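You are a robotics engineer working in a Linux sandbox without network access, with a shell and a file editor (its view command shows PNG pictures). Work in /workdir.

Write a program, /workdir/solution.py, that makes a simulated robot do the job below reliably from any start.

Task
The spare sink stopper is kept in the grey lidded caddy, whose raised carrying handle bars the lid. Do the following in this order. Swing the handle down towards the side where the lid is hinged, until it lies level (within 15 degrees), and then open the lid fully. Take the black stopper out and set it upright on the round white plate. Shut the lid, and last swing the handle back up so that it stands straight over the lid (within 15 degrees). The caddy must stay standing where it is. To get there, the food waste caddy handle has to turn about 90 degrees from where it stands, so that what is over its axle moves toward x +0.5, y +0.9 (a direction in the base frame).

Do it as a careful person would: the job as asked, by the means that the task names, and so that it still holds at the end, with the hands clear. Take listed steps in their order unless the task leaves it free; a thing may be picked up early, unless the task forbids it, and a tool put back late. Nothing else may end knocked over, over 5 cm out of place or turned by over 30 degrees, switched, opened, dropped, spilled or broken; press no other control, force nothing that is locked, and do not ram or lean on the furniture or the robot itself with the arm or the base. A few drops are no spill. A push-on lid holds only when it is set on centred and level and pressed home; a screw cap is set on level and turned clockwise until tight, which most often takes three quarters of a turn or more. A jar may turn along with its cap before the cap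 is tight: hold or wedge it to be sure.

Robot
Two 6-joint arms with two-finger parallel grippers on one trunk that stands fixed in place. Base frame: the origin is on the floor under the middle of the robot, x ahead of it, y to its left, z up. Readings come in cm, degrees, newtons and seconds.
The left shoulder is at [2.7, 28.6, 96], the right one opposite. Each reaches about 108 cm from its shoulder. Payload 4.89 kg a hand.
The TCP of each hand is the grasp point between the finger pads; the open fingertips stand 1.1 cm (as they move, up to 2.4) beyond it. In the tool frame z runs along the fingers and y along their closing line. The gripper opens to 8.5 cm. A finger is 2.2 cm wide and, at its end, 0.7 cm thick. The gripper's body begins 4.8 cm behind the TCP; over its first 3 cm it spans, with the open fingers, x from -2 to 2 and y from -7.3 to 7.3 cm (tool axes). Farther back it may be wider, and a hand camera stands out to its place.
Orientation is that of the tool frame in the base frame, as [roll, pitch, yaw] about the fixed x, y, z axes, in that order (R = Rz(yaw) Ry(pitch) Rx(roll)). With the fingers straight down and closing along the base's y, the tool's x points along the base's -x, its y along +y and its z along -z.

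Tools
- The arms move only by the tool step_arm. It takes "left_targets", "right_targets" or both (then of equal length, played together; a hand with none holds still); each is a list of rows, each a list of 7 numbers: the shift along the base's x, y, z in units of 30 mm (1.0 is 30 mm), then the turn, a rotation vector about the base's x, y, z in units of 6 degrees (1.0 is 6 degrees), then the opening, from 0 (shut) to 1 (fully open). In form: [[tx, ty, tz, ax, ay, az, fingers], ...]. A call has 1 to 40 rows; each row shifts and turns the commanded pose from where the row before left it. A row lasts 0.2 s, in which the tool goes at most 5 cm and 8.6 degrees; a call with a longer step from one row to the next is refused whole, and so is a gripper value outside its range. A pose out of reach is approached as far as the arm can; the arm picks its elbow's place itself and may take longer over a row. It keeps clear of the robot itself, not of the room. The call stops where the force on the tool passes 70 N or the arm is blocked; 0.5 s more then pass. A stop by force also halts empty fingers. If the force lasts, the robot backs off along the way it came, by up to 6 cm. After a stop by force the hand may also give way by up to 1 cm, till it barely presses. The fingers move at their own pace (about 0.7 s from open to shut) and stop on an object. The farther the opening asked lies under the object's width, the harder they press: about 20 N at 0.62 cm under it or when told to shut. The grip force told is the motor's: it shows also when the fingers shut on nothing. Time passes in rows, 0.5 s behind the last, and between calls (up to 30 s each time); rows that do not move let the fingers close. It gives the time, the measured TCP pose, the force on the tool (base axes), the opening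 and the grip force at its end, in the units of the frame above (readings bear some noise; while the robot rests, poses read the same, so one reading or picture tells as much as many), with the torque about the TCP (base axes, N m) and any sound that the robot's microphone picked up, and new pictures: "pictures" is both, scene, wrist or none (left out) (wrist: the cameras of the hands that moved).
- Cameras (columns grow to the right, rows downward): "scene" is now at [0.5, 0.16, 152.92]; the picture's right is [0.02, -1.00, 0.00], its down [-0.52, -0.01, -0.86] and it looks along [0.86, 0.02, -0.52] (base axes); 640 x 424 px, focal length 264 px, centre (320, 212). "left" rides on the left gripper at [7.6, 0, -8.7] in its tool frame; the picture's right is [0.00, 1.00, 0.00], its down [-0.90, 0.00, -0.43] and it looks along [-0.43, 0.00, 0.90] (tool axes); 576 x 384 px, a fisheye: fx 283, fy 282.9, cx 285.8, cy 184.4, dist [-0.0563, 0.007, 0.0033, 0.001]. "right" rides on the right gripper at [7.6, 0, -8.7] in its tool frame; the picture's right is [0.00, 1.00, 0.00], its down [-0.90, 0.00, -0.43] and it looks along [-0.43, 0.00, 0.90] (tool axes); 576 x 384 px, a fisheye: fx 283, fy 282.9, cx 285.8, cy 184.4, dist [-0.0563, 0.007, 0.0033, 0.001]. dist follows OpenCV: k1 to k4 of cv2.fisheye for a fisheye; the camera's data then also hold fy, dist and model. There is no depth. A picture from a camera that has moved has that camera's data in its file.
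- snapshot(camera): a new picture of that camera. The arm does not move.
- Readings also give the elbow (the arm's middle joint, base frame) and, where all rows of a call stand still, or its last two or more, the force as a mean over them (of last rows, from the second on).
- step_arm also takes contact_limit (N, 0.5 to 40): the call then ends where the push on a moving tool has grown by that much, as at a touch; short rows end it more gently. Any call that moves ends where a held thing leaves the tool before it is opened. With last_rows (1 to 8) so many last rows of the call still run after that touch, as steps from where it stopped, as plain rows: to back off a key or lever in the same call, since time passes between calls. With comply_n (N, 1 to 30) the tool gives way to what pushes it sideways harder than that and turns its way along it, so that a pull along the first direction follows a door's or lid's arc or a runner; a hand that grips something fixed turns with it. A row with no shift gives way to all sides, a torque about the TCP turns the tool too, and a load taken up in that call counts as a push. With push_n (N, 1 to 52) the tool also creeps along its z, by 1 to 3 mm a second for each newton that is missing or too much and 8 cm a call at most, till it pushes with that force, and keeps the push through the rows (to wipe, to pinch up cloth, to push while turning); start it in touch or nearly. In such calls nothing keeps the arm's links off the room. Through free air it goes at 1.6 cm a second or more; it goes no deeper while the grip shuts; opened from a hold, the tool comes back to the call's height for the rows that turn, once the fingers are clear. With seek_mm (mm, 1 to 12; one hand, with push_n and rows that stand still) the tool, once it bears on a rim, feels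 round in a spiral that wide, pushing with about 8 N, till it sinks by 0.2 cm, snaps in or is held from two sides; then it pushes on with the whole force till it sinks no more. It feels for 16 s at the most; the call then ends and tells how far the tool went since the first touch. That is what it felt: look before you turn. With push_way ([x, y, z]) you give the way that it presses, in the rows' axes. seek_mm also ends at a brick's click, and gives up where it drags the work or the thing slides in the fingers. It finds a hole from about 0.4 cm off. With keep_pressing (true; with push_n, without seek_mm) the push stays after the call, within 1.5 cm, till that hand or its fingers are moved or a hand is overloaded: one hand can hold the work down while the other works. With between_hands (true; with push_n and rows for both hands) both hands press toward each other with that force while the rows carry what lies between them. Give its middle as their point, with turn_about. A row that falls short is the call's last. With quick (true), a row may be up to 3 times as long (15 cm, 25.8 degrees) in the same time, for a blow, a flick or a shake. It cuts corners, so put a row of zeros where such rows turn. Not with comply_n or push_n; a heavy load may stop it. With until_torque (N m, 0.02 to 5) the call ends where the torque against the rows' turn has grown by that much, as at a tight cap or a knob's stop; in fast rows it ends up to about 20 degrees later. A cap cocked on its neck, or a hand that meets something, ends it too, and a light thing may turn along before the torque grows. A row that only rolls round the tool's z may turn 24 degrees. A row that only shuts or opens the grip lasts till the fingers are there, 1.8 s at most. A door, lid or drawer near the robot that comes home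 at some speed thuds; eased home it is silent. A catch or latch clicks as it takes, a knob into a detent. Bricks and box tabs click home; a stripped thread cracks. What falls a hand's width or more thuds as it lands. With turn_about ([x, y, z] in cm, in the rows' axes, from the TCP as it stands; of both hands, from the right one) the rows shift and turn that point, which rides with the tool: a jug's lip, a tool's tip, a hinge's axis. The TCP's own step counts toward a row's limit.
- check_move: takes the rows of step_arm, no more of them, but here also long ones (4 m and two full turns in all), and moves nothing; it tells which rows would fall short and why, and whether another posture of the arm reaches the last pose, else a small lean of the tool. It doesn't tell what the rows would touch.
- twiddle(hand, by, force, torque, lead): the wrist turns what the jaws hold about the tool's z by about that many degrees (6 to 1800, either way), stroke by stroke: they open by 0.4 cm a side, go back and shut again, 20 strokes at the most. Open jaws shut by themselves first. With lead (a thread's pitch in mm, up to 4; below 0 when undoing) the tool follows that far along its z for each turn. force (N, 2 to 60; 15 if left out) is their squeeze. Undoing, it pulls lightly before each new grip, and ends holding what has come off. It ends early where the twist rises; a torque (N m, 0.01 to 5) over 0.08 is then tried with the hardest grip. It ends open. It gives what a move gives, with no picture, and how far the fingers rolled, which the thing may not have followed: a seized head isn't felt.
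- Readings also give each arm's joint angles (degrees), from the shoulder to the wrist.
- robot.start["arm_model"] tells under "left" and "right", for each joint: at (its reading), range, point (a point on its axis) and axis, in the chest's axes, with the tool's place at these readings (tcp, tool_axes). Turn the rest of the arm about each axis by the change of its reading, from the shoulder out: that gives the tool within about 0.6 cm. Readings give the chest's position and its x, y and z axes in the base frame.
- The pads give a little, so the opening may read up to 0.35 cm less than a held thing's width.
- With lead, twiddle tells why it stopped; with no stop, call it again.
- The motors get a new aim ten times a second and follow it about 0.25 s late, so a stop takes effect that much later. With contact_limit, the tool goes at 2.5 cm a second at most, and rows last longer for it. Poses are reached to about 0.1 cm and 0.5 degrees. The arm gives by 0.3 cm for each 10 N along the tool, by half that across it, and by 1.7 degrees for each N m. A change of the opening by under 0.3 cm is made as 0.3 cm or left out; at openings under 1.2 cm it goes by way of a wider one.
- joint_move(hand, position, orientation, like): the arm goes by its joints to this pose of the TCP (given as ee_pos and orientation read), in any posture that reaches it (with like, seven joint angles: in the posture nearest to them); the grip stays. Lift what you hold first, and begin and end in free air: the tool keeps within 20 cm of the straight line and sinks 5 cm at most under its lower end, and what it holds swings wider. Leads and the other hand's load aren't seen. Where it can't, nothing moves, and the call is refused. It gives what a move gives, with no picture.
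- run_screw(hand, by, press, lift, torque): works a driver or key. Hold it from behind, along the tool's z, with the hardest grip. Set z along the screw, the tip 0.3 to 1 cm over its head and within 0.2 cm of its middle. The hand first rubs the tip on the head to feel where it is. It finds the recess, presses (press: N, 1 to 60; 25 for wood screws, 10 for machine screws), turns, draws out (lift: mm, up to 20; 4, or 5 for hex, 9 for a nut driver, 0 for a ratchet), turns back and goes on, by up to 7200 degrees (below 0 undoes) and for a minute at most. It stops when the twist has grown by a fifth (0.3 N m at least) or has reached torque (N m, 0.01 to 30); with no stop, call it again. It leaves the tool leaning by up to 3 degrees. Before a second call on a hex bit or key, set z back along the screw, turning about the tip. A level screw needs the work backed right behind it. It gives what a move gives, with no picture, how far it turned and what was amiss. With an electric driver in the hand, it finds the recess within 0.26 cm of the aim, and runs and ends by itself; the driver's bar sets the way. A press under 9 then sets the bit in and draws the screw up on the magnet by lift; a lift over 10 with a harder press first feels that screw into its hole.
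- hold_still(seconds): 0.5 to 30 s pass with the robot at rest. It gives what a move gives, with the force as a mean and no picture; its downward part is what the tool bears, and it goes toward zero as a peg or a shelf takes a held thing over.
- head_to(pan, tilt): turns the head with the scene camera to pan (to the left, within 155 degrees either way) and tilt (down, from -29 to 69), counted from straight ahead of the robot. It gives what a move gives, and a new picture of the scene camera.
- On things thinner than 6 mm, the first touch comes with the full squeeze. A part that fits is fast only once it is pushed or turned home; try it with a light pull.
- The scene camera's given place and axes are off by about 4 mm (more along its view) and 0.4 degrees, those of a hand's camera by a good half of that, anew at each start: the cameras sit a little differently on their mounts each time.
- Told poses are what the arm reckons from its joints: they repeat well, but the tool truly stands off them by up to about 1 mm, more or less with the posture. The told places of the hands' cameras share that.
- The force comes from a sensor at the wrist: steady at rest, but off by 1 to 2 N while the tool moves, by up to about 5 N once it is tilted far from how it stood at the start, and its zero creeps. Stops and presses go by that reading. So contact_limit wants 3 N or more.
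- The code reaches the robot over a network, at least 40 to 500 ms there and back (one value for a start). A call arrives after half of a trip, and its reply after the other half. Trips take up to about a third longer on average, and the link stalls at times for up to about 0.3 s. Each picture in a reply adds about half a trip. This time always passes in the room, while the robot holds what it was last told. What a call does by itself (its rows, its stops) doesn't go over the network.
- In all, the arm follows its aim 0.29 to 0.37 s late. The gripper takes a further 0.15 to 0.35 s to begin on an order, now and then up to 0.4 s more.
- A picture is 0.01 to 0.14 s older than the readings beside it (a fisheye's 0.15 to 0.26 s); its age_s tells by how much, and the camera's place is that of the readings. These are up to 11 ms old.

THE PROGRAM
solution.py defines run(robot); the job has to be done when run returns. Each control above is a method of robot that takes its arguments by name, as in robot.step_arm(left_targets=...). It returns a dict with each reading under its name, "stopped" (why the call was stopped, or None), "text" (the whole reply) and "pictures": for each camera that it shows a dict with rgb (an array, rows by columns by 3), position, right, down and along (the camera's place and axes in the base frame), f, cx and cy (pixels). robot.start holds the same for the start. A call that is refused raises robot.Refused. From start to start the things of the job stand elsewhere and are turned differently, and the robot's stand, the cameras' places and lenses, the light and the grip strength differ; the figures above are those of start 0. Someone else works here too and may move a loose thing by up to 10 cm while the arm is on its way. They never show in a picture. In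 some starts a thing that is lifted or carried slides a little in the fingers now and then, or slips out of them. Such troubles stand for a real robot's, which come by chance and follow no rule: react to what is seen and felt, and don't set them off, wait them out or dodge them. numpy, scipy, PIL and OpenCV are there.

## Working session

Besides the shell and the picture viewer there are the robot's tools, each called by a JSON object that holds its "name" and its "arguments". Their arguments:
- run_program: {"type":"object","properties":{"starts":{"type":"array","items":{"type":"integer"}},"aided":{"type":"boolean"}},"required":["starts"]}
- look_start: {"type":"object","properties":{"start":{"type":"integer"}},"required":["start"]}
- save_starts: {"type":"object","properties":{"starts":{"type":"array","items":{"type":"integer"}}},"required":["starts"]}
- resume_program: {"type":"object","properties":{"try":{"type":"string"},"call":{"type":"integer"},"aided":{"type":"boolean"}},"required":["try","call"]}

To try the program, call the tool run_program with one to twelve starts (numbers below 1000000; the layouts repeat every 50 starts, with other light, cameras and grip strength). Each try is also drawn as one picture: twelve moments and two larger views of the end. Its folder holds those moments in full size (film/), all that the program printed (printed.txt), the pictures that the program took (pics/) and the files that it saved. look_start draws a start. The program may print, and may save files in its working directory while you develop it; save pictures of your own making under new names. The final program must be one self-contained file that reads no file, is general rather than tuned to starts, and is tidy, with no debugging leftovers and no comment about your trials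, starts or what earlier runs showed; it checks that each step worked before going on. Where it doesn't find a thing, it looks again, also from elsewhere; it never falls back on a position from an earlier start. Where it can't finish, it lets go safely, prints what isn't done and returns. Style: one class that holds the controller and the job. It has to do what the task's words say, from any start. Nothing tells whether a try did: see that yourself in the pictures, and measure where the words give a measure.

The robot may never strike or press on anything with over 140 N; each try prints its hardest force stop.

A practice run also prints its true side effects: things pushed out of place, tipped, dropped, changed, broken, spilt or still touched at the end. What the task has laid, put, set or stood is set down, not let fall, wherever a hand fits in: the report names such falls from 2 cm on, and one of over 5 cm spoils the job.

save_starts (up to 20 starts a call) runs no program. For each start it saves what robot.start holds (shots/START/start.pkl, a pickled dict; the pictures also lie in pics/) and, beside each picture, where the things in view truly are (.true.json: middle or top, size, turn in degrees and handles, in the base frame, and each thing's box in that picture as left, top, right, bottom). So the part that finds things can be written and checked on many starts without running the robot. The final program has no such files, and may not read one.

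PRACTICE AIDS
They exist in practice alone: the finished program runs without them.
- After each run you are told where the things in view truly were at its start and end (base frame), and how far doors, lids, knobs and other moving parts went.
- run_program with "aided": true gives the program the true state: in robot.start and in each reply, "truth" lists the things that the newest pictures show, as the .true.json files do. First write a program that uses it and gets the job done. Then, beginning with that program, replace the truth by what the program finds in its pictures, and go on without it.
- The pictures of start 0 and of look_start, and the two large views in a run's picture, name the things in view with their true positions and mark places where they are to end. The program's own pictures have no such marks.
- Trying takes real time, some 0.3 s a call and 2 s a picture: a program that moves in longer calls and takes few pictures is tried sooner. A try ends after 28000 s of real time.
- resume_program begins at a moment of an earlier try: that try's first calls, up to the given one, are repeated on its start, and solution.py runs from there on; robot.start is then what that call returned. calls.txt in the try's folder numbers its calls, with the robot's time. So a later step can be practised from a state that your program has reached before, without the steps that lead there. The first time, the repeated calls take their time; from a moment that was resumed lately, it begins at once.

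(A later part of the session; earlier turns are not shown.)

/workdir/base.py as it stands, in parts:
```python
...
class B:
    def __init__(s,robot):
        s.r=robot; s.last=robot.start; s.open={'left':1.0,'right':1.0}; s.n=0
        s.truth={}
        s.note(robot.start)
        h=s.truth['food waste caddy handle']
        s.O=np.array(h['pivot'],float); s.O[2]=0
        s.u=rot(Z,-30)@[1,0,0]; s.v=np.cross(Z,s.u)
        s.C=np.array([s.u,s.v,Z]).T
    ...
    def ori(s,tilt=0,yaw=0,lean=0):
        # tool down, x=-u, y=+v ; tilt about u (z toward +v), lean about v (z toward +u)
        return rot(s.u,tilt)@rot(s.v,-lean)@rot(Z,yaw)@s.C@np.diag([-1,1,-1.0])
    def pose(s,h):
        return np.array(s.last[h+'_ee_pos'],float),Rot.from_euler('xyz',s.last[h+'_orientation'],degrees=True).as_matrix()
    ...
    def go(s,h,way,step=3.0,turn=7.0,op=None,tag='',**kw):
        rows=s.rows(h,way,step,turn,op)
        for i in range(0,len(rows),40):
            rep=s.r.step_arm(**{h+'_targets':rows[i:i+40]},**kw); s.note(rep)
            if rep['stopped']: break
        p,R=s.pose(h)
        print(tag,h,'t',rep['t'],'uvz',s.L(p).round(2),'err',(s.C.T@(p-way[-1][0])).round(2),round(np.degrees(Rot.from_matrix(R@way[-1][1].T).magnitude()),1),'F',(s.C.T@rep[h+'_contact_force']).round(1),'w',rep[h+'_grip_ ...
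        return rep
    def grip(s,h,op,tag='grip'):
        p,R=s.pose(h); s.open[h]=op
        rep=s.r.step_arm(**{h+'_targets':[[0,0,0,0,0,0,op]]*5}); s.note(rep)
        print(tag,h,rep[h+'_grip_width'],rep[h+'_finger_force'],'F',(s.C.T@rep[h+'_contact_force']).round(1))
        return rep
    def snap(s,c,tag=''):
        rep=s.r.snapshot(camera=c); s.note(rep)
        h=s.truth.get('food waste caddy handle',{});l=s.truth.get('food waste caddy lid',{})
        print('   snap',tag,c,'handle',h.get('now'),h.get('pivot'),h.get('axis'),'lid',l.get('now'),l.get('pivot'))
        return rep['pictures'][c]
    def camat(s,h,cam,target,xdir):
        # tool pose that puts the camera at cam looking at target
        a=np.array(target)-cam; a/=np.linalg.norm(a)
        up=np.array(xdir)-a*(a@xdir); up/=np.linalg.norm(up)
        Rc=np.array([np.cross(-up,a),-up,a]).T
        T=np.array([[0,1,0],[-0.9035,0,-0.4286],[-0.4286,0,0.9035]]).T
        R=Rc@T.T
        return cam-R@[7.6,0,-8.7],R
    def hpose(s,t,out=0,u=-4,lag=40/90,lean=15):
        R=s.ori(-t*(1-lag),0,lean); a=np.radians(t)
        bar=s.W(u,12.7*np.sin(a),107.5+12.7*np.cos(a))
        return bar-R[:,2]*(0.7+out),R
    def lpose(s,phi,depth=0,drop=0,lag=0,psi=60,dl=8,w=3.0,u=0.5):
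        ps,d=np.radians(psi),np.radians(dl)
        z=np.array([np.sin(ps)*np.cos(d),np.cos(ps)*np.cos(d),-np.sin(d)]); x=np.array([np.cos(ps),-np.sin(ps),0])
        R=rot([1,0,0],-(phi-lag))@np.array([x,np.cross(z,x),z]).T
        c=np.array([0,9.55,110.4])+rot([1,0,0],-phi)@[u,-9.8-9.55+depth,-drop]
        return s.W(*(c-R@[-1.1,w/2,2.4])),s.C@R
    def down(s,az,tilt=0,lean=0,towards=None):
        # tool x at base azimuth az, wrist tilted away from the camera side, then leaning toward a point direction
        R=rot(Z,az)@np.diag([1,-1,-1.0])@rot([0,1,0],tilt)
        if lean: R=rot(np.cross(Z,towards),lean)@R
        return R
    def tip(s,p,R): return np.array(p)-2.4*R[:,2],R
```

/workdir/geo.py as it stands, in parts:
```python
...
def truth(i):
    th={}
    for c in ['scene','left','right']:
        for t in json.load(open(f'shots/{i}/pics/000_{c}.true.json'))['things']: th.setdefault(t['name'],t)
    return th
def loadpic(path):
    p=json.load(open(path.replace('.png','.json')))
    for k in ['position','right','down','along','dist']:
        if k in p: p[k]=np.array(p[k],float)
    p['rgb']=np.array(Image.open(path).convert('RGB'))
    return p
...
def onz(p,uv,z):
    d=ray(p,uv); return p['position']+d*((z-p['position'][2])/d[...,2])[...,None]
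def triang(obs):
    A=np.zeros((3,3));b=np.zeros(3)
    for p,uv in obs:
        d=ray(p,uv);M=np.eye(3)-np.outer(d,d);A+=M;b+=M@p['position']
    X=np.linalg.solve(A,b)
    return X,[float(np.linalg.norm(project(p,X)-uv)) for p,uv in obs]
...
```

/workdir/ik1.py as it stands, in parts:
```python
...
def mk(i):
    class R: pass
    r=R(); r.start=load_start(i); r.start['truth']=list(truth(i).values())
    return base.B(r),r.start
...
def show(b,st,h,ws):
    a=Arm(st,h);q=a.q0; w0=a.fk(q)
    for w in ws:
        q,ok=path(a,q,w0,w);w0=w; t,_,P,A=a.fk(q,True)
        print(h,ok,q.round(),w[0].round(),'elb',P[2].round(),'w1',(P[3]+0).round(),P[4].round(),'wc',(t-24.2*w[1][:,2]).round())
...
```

View /workdir/v/m.png

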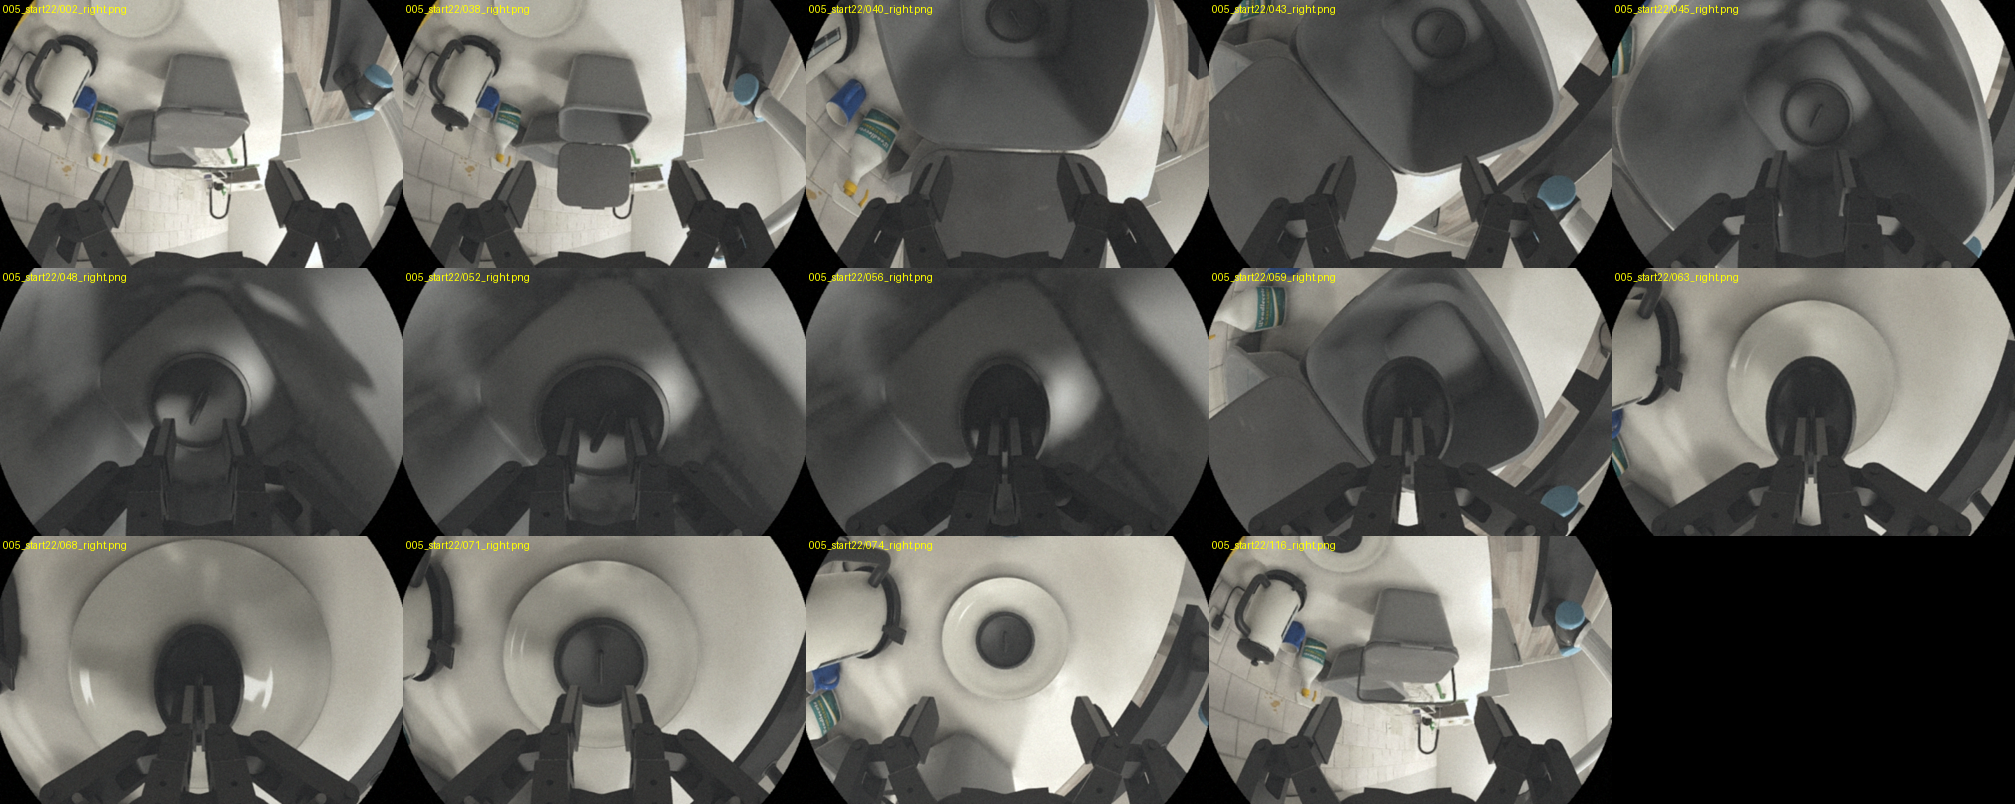

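```bash
cd /workdir; python3 -c "
from geo import *
a=loadpic('runs/003_start0/pics/018_right.png');b=loadpic('runs/003_start0/pics/021_right.png')
print(onz(a,[514,91],154.2),onz(b,[507,90],154.2))
s=loadpic('runs/003_start0/pics/019_scene.png')
print(triang([(a,np.array([514,91])),(s,np.array([159,45]))]))
"
python3 - <<'E'
import re
s=open('/workdir/base.py').read()
s=s.replace("        return rep['pictures'][c]\n","        p=dict(rep['pictures'][c]); s.db.append(dict(tag=tag,cam=c,pic=p,truth=dict(s.truth),fresh=[t['name'] for t in rep.get('truth',[])],tool={h:s.pose(h) for h in ('left','right')},width={h:s.last[h+'_grip_width'] for h in ('left','right')}))\n        return p\n").replace("s.truth={}\n","s.truth={}; s.db=[]\n")
open('/workdir/base.py','w').write(s)
E
cat > e4.py <<'E'
def run(robot):
    b=B(robot)
    try: job(robot,b)
    finally: pickle.dump(b.db,open('db.pkl','wb'))
def job(robot,b):
    W=b.W
    def see(tag,cams=('left',)):
        for c in cams: b.snap(c,tag)
        h=b.truth['food waste caddy handle']; b.O=np.array(h['pivot'])*[1,1,0]
        print('     plate',b.truth['side plate']['centre'],'stopper',{k:v for k,v in b.truth.get('sink stopper',{}).items() if k in('centre','yaw','tilt')})
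    def park_right(): 
        b.go('right',[b.camat('right',W(8,-44,132),W(0,0,110),-Z)],op=1.0)
    park_right()
    b.go('left',[b.camat('left',W(-10,-16,135),W(1,2,111),-Z)],op=1.0); see('s1')
    b.go('left',[b.camat('left',W(-17,11,135),W(2,-1,111),-Z)],op=1.0); see('s2')
    b.go('left',[b.hpose(0,7)],op=1.0); see('s3')
    b.go('left',[b.hpose(0)],step=1.5,op=0.5); b.grip('left',2.2/8.5)
    b.go('left',[b.hpose(t) for t in range(5,91,5)])
    b.grip('left',3.0/8.5)
    b.go('left',[b.hpose(90,7)],step=1.5)
    p,R=b.pose('left')
    b.go('left',[(p+[0,0,8],R),b.camat('left',W(-22,4,130),W(0,3,106),-Z)],op=1.0); see('side_down')
    b.go('left',[b.camat('left',W(-8,-11,133),W(1,0,111),-Z)],op=1.0); see('top_down')
    b.go('left',[(b.lpose(0,-5)[0]+[0,0,4],b.lpose(0)[1]),b.lpose(0,-3,0.5)],op=3/8.5); see('before tab')
    b.go('left',[b.lpose(0,0.1,0.6)],step=0.7)
    b.go('left',[b.lpose(f,0.1,0.2) for f in range(1,9)],step=0.5); see('lift')
    b.go('left',[b.lpose(9,1.3,0.3)],step=0.5)
    b.go('left',[b.lpose(f,1.3,0.4,lag=(f-12)/10) for f in range(12,109,4)])
    b.go('left',[b.lpose(106,-4,0.4,lag=10)],step=1)
    b.go('left',[b.camat('left',W(-32,-4,134),W(0,4,114),-Z)],op=1); see('open',('left','scene'))
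    b.go('left',[(W(-38,10,132),b.ori(0,0,25))])
    base=np.array([6,-42,0.])-b.O; base/=np.linalg.norm(base)
    az=-30-35
    pl=np.array(b.truth['side plate']['centre'])
    b.go('right',[b.tip([pl[0],pl[1],115],b.down(az,8))],op=1); see('plate',('right',))
    c=b.O
    b.go('right',[b.tip([c[0],c[1],115],b.down(az,8,14,base))],op=4/8.5); see('in0',('right',))
    c=np.array(b.truth['sink stopper']['centre'])
    R=b.down(az,8)
    b.go('right',[b.tip([c[0],c[1],107],b.down(az,8,5,base))],op=3/8.5,step=2); see('in1',('right',))
    b.go('right',[b.tip([c[0],c[1],102],R)],step=1.5,contact_limit=5); see('in2',('right',))
    c=np.array(b.truth['sink stopper']['centre'])
    b.go('right',[b.tip([c[0],c[1],95],R)],step=1.5,contact_limit=5)
    b.go('right',[b.tip([c[0],c[1],92],R)],step=0.3,contact_limit=4)
    p,R1=b.pose('right'); print('tip z',(p+2.4*R1[:,2]))
    b.go('right',[(p+[0,0,0.05],R)])
    b.grip('right',0)
    def held(tag):
        if b.last['right_grip_width']<0.2:
            see('LOST '+tag,('right','scene')); return False
        return True
    b.go('right',[b.tip([c[0],c[1],102],R),b.tip([c[0],c[1],107],b.down(az,8,5,base)),b.tip([c[0],c[1],115],b.down(az,8,14,base))],step=2)
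    if not held('lift'): return
    see('lifted',('right','left','scene'))
    pl=np.array(b.truth['side plate']['centre'])
    b.go('right',[b.tip(W(0,-18,115),b.down(az,8,5,base)),b.tip([pl[0],pl[1],101],R)])
    if not held('carry'): return
    see('over plate',('right','scene'))
    pl=np.array(b.truth['side plate']['centre'])
    b.go('right',[b.tip([pl[0],pl[1],100],R),b.tip([pl[0],pl[1],96],R)])
    b.go('right',[b.tip([pl[0],pl[1],92],R)],step=0.3,contact_limit=4)
    p,R1=b.pose('right'); print('tip z',(p+2.4*R1[:,2]))
    b.grip('right',0.3)
    b.go('right',[(p+[0,0,3],R)])
    b.go('right',[(p+[0,0,14],R)],op=1); see('placed',('right','scene'))
    park_right()
    b.go('left',[b.camat('left',W(-32,-4,134),W(0,4,114),-Z)],op=1); see('open',('left',))
    b.go('left',[b.lpose(106,-6,0.4,lag=10)],op=3/8.5); see('at open lid')
    b.go('left',[b.lpose(107,1.3,0.4,lag=10)],step=1)
    b.go('left',[b.lpose(f,1.3,0.4,lag=(f-12)/10) for f in range(104,11,-4)]+[b.lpose(7,1.3,0.3)])
    b.go('left',[b.lpose(6,0,0.2)]+[b.lpose(f,0,0.2) for f in range(5,-1,-1)]+[b.lpose(0,0,0.7),b.lpose(0,-3,0.7)],step=0.5); see('shut')
    b.go('left',[(b.lpose(0,-5)[0]+[0,0,6],b.lpose(0)[1]),b.camat('left',W(-8,-11,133),W(1,0,111),-Z),b.camat('left',W(-22,4,130),W(0,3,106),-Z)],op=1.0); see('side_down')
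    p,R=b.hpose(92,7)
    b.go('left',[(p+[0,0,8],R),(p,R)],op=3/8.5); see('before handle')
    b.go('left',[b.hpose(93)],step=1.5); b.grip('left',2.2/8.5)
    b.go('left',[b.hpose(t) for t in range(90,-1,-5)]+[b.hpose(-2)])
    b.grip('left',0.5)
    b.go('left',[b.hpose(0,7)],step=1.5)
    b.go('left',[b.camat('left',W(-22,4,135),W(0,3,112),-Z)],op=1); see('end',('left','scene'))
E
cat base.py e4.py > solution.py
cat > ik2.py <<'E'
from ik1 import *
for i in [22,30]:
    b,st=mk(i);W=b.W
    p,R=b.hpose(92,7)
    show(b,st,'left',[b.camat('left',W(-10,-16,135),W(1,2,111),-Z),b.camat('left',W(-17,11,135),W(2,-1,111),-Z),b.hpose(0,7),(p+[0,0,8],R),b.camat('left',W(-22,4,130),W(0,3,106),-Z),b.camat('left',W(-8,-11,133),W(1,0,111),-Z),(b.lpose(0,-5)[0]+[0,0,4],b.lpose(0)[1]),b.lpose(106,-4,0.4,lag=10),b.camat('left',W(-32,-4,134),W(0,4,114),-Z),(W(-38,10,132),b.ori(0,0,25)),b.camat('left',W(-22,4,135),W(0,3,112),-Z)])
E
python3 ik2.py
```

```text
[ 80.35362127  48.15843774 154.2       ] [ 80.54015763  48.83872978 154.2       ]
(array([ 79.36649865,  44.16094026, 153.37791806]), [7.51950956378546, 7.011605739457144])
left True [ 23.  13.  57.  81. 102.  50.] [ 59.  11. 129.] elb [ 15.  38. 137.] w1 [ 49.  23. 150.] [ 44.  11. 150.] wc [ 53.   8. 152.]
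left True [ -2.   7.  64.  79.  74. -64.] [ 62.  24. 129.] elb [ 11.  42. 138.] w1 [ 49.  43. 151.] [ 49.  30. 151.] wc [ 59.  31. 152.]
left True [  8.   7.  67.  89.  84. -21.] [ 62.  18. 128.] elb [ 11.  41. 138.] w1 [ 49.  35. 149.] [ 47.  23. 149.] wc [ 56.  21. 151.]
left True [-20.  30.  49.  45.  47. -57.] [ 71.  34. 120.] elb [ 26.  49. 133.] w1 [ 63.  62. 140.] [ 67.  50. 140.] wc [ 75.  53. 134.]
left True [  1.  -3.  84.  96.  81. -31.] [ 58.  24. 124.] elb [  4.  41. 138.] w1 [ 43.  41. 145.] [ 43.  28. 145.] wc [ 52.  28. 147.]
left True [17. 18. 54. 78. 95. 38.] [ 63.  13. 125.] elb [ 18.  37. 136.] w1 [ 54.  26. 148.] [ 50.  14. 148.] wc [ 60.  11. 149.]
left True [ 40.  23. 108. 210. 130.  97.] [ 58.   1. 116.] elb [ 18.  31. 135.] w1 [ 41.  12. 110.] [ 33.   2. 110.] wc [ 34.   1. 120.]
left True [-18.   7.  81. 130.  40. 151.] [ 75.  31. 135.] elb [ 11.  43. 138.] w1 [ 49.  55. 140.] [ 52.  43. 140.] wc [ 59.  45. 146.]
left True [  1. -23.  97. 107.  82. -13.] [ 48.  24. 131.] elb [-11.  42. 135.] w1 [ 27.  41. 146.] [ 27.  28. 146.] wc [ 35.  28. 151.]
left True [-46. -32.  90.  65.  66. -75.] [ 39.  43. 132.] elb [ -9.  26. 132.] w1 [ 14.  49. 153.] [ 23.  41. 153.] wc [ 30.  48. 154.]
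left True [  0.  -2.  76.  90.  80. -31.] [ 58.  24. 129.] elb [  5.  41. 138.] w1 [ 42.  41. 149.] [ 42.  28. 149.] wc [ 52.  28. 152.]
left True [ 37.  13.  57.  77. 104.  64.] [ 49.   1. 129.] elb [ 13.  36. 137.] w1 [ 43.  14. 151.] [ 35.   4. 151.] wc [ 43.  -2. 152.]
left True [ 10.  -2.  74.  84.  76. -51.] [ 52.  14. 129.] elb [  5.  42. 138.] w1 [ 41.  35. 150.] [ 39.  22. 150.] wc [ 49.  21. 152.]
left True [22.  2. 73. 90. 88. -8.] [ 52.   8. 128.] elb [  7.  41. 138.] w1 [ 42.  27. 148.] [ 37.  15. 148.] wc [ 46.  11. 151.]
left True [-14.  13.  75.  58.  44. -49.] [ 61.  24. 120.] elb [ 15.  44. 137.] w1 [ 53.  53. 139.] [ 56.  41. 139.] wc [ 65.  43. 134.]
left True [ 16.  -9.  90.  97.  85. -16.] [ 48.  14. 124.] elb [ -1.  43. 138.] w1 [ 36.  33. 144.] [ 33.  21. 144.] wc [ 42.  18. 147.]
left True [30. 15. 59. 78. 96. 50.] [ 53.   3. 125.] elb [ 15.  36. 137.] w1 [ 47.  17. 149.] [ 41.   6. 149.] wc [ 50.   1. 149.]
left True [ 56.  27. 101. 204. 146. 102.] [ 48.  -9. 116.] elb [ 16.  26. 134.] w1 [ 33.  -0. 110.] [ 23.  -7. 110.] wc [ 24.  -9. 120.]
left True [ -9.  -5.  95. 138.  47. 161.] [ 65.  21. 135.] elb [  2.  41. 138.] w1 [ 41.  47. 139.] [ 43.  34. 139.] wc [ 49.  35. 146.]
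left True [ 25. -26.  99. 106.  95.   8.] [ 38.  14. 131.] elb [-11.  49. 134.] w1 [ 23.  33. 146.] [ 18.  22. 146.] wc [ 25.  18. 151.]
left True [-48. -47.  91.  50.  66. -77.] [ 29.  33. 132.] elb [-14.  19. 125.] w1 [  4.  39. 153.] [ 14.  30. 153.] wc [ 20.  38. 154.]
left True [ 15.  -8.  82.  91.  85. -16.] [ 48.  14. 129.] elb [ -0.  43. 138.] w1 [ 36.  33. 149.] [ 33.  21. 149.] wc [ 42.  18. 152.]
```

```bash
cd /workdir; sed -i 's/W(-38,10,132)/W(-29,10,132)/' e4.py; cat base.py e4.py > solution.py
```

```text
(no output)
```

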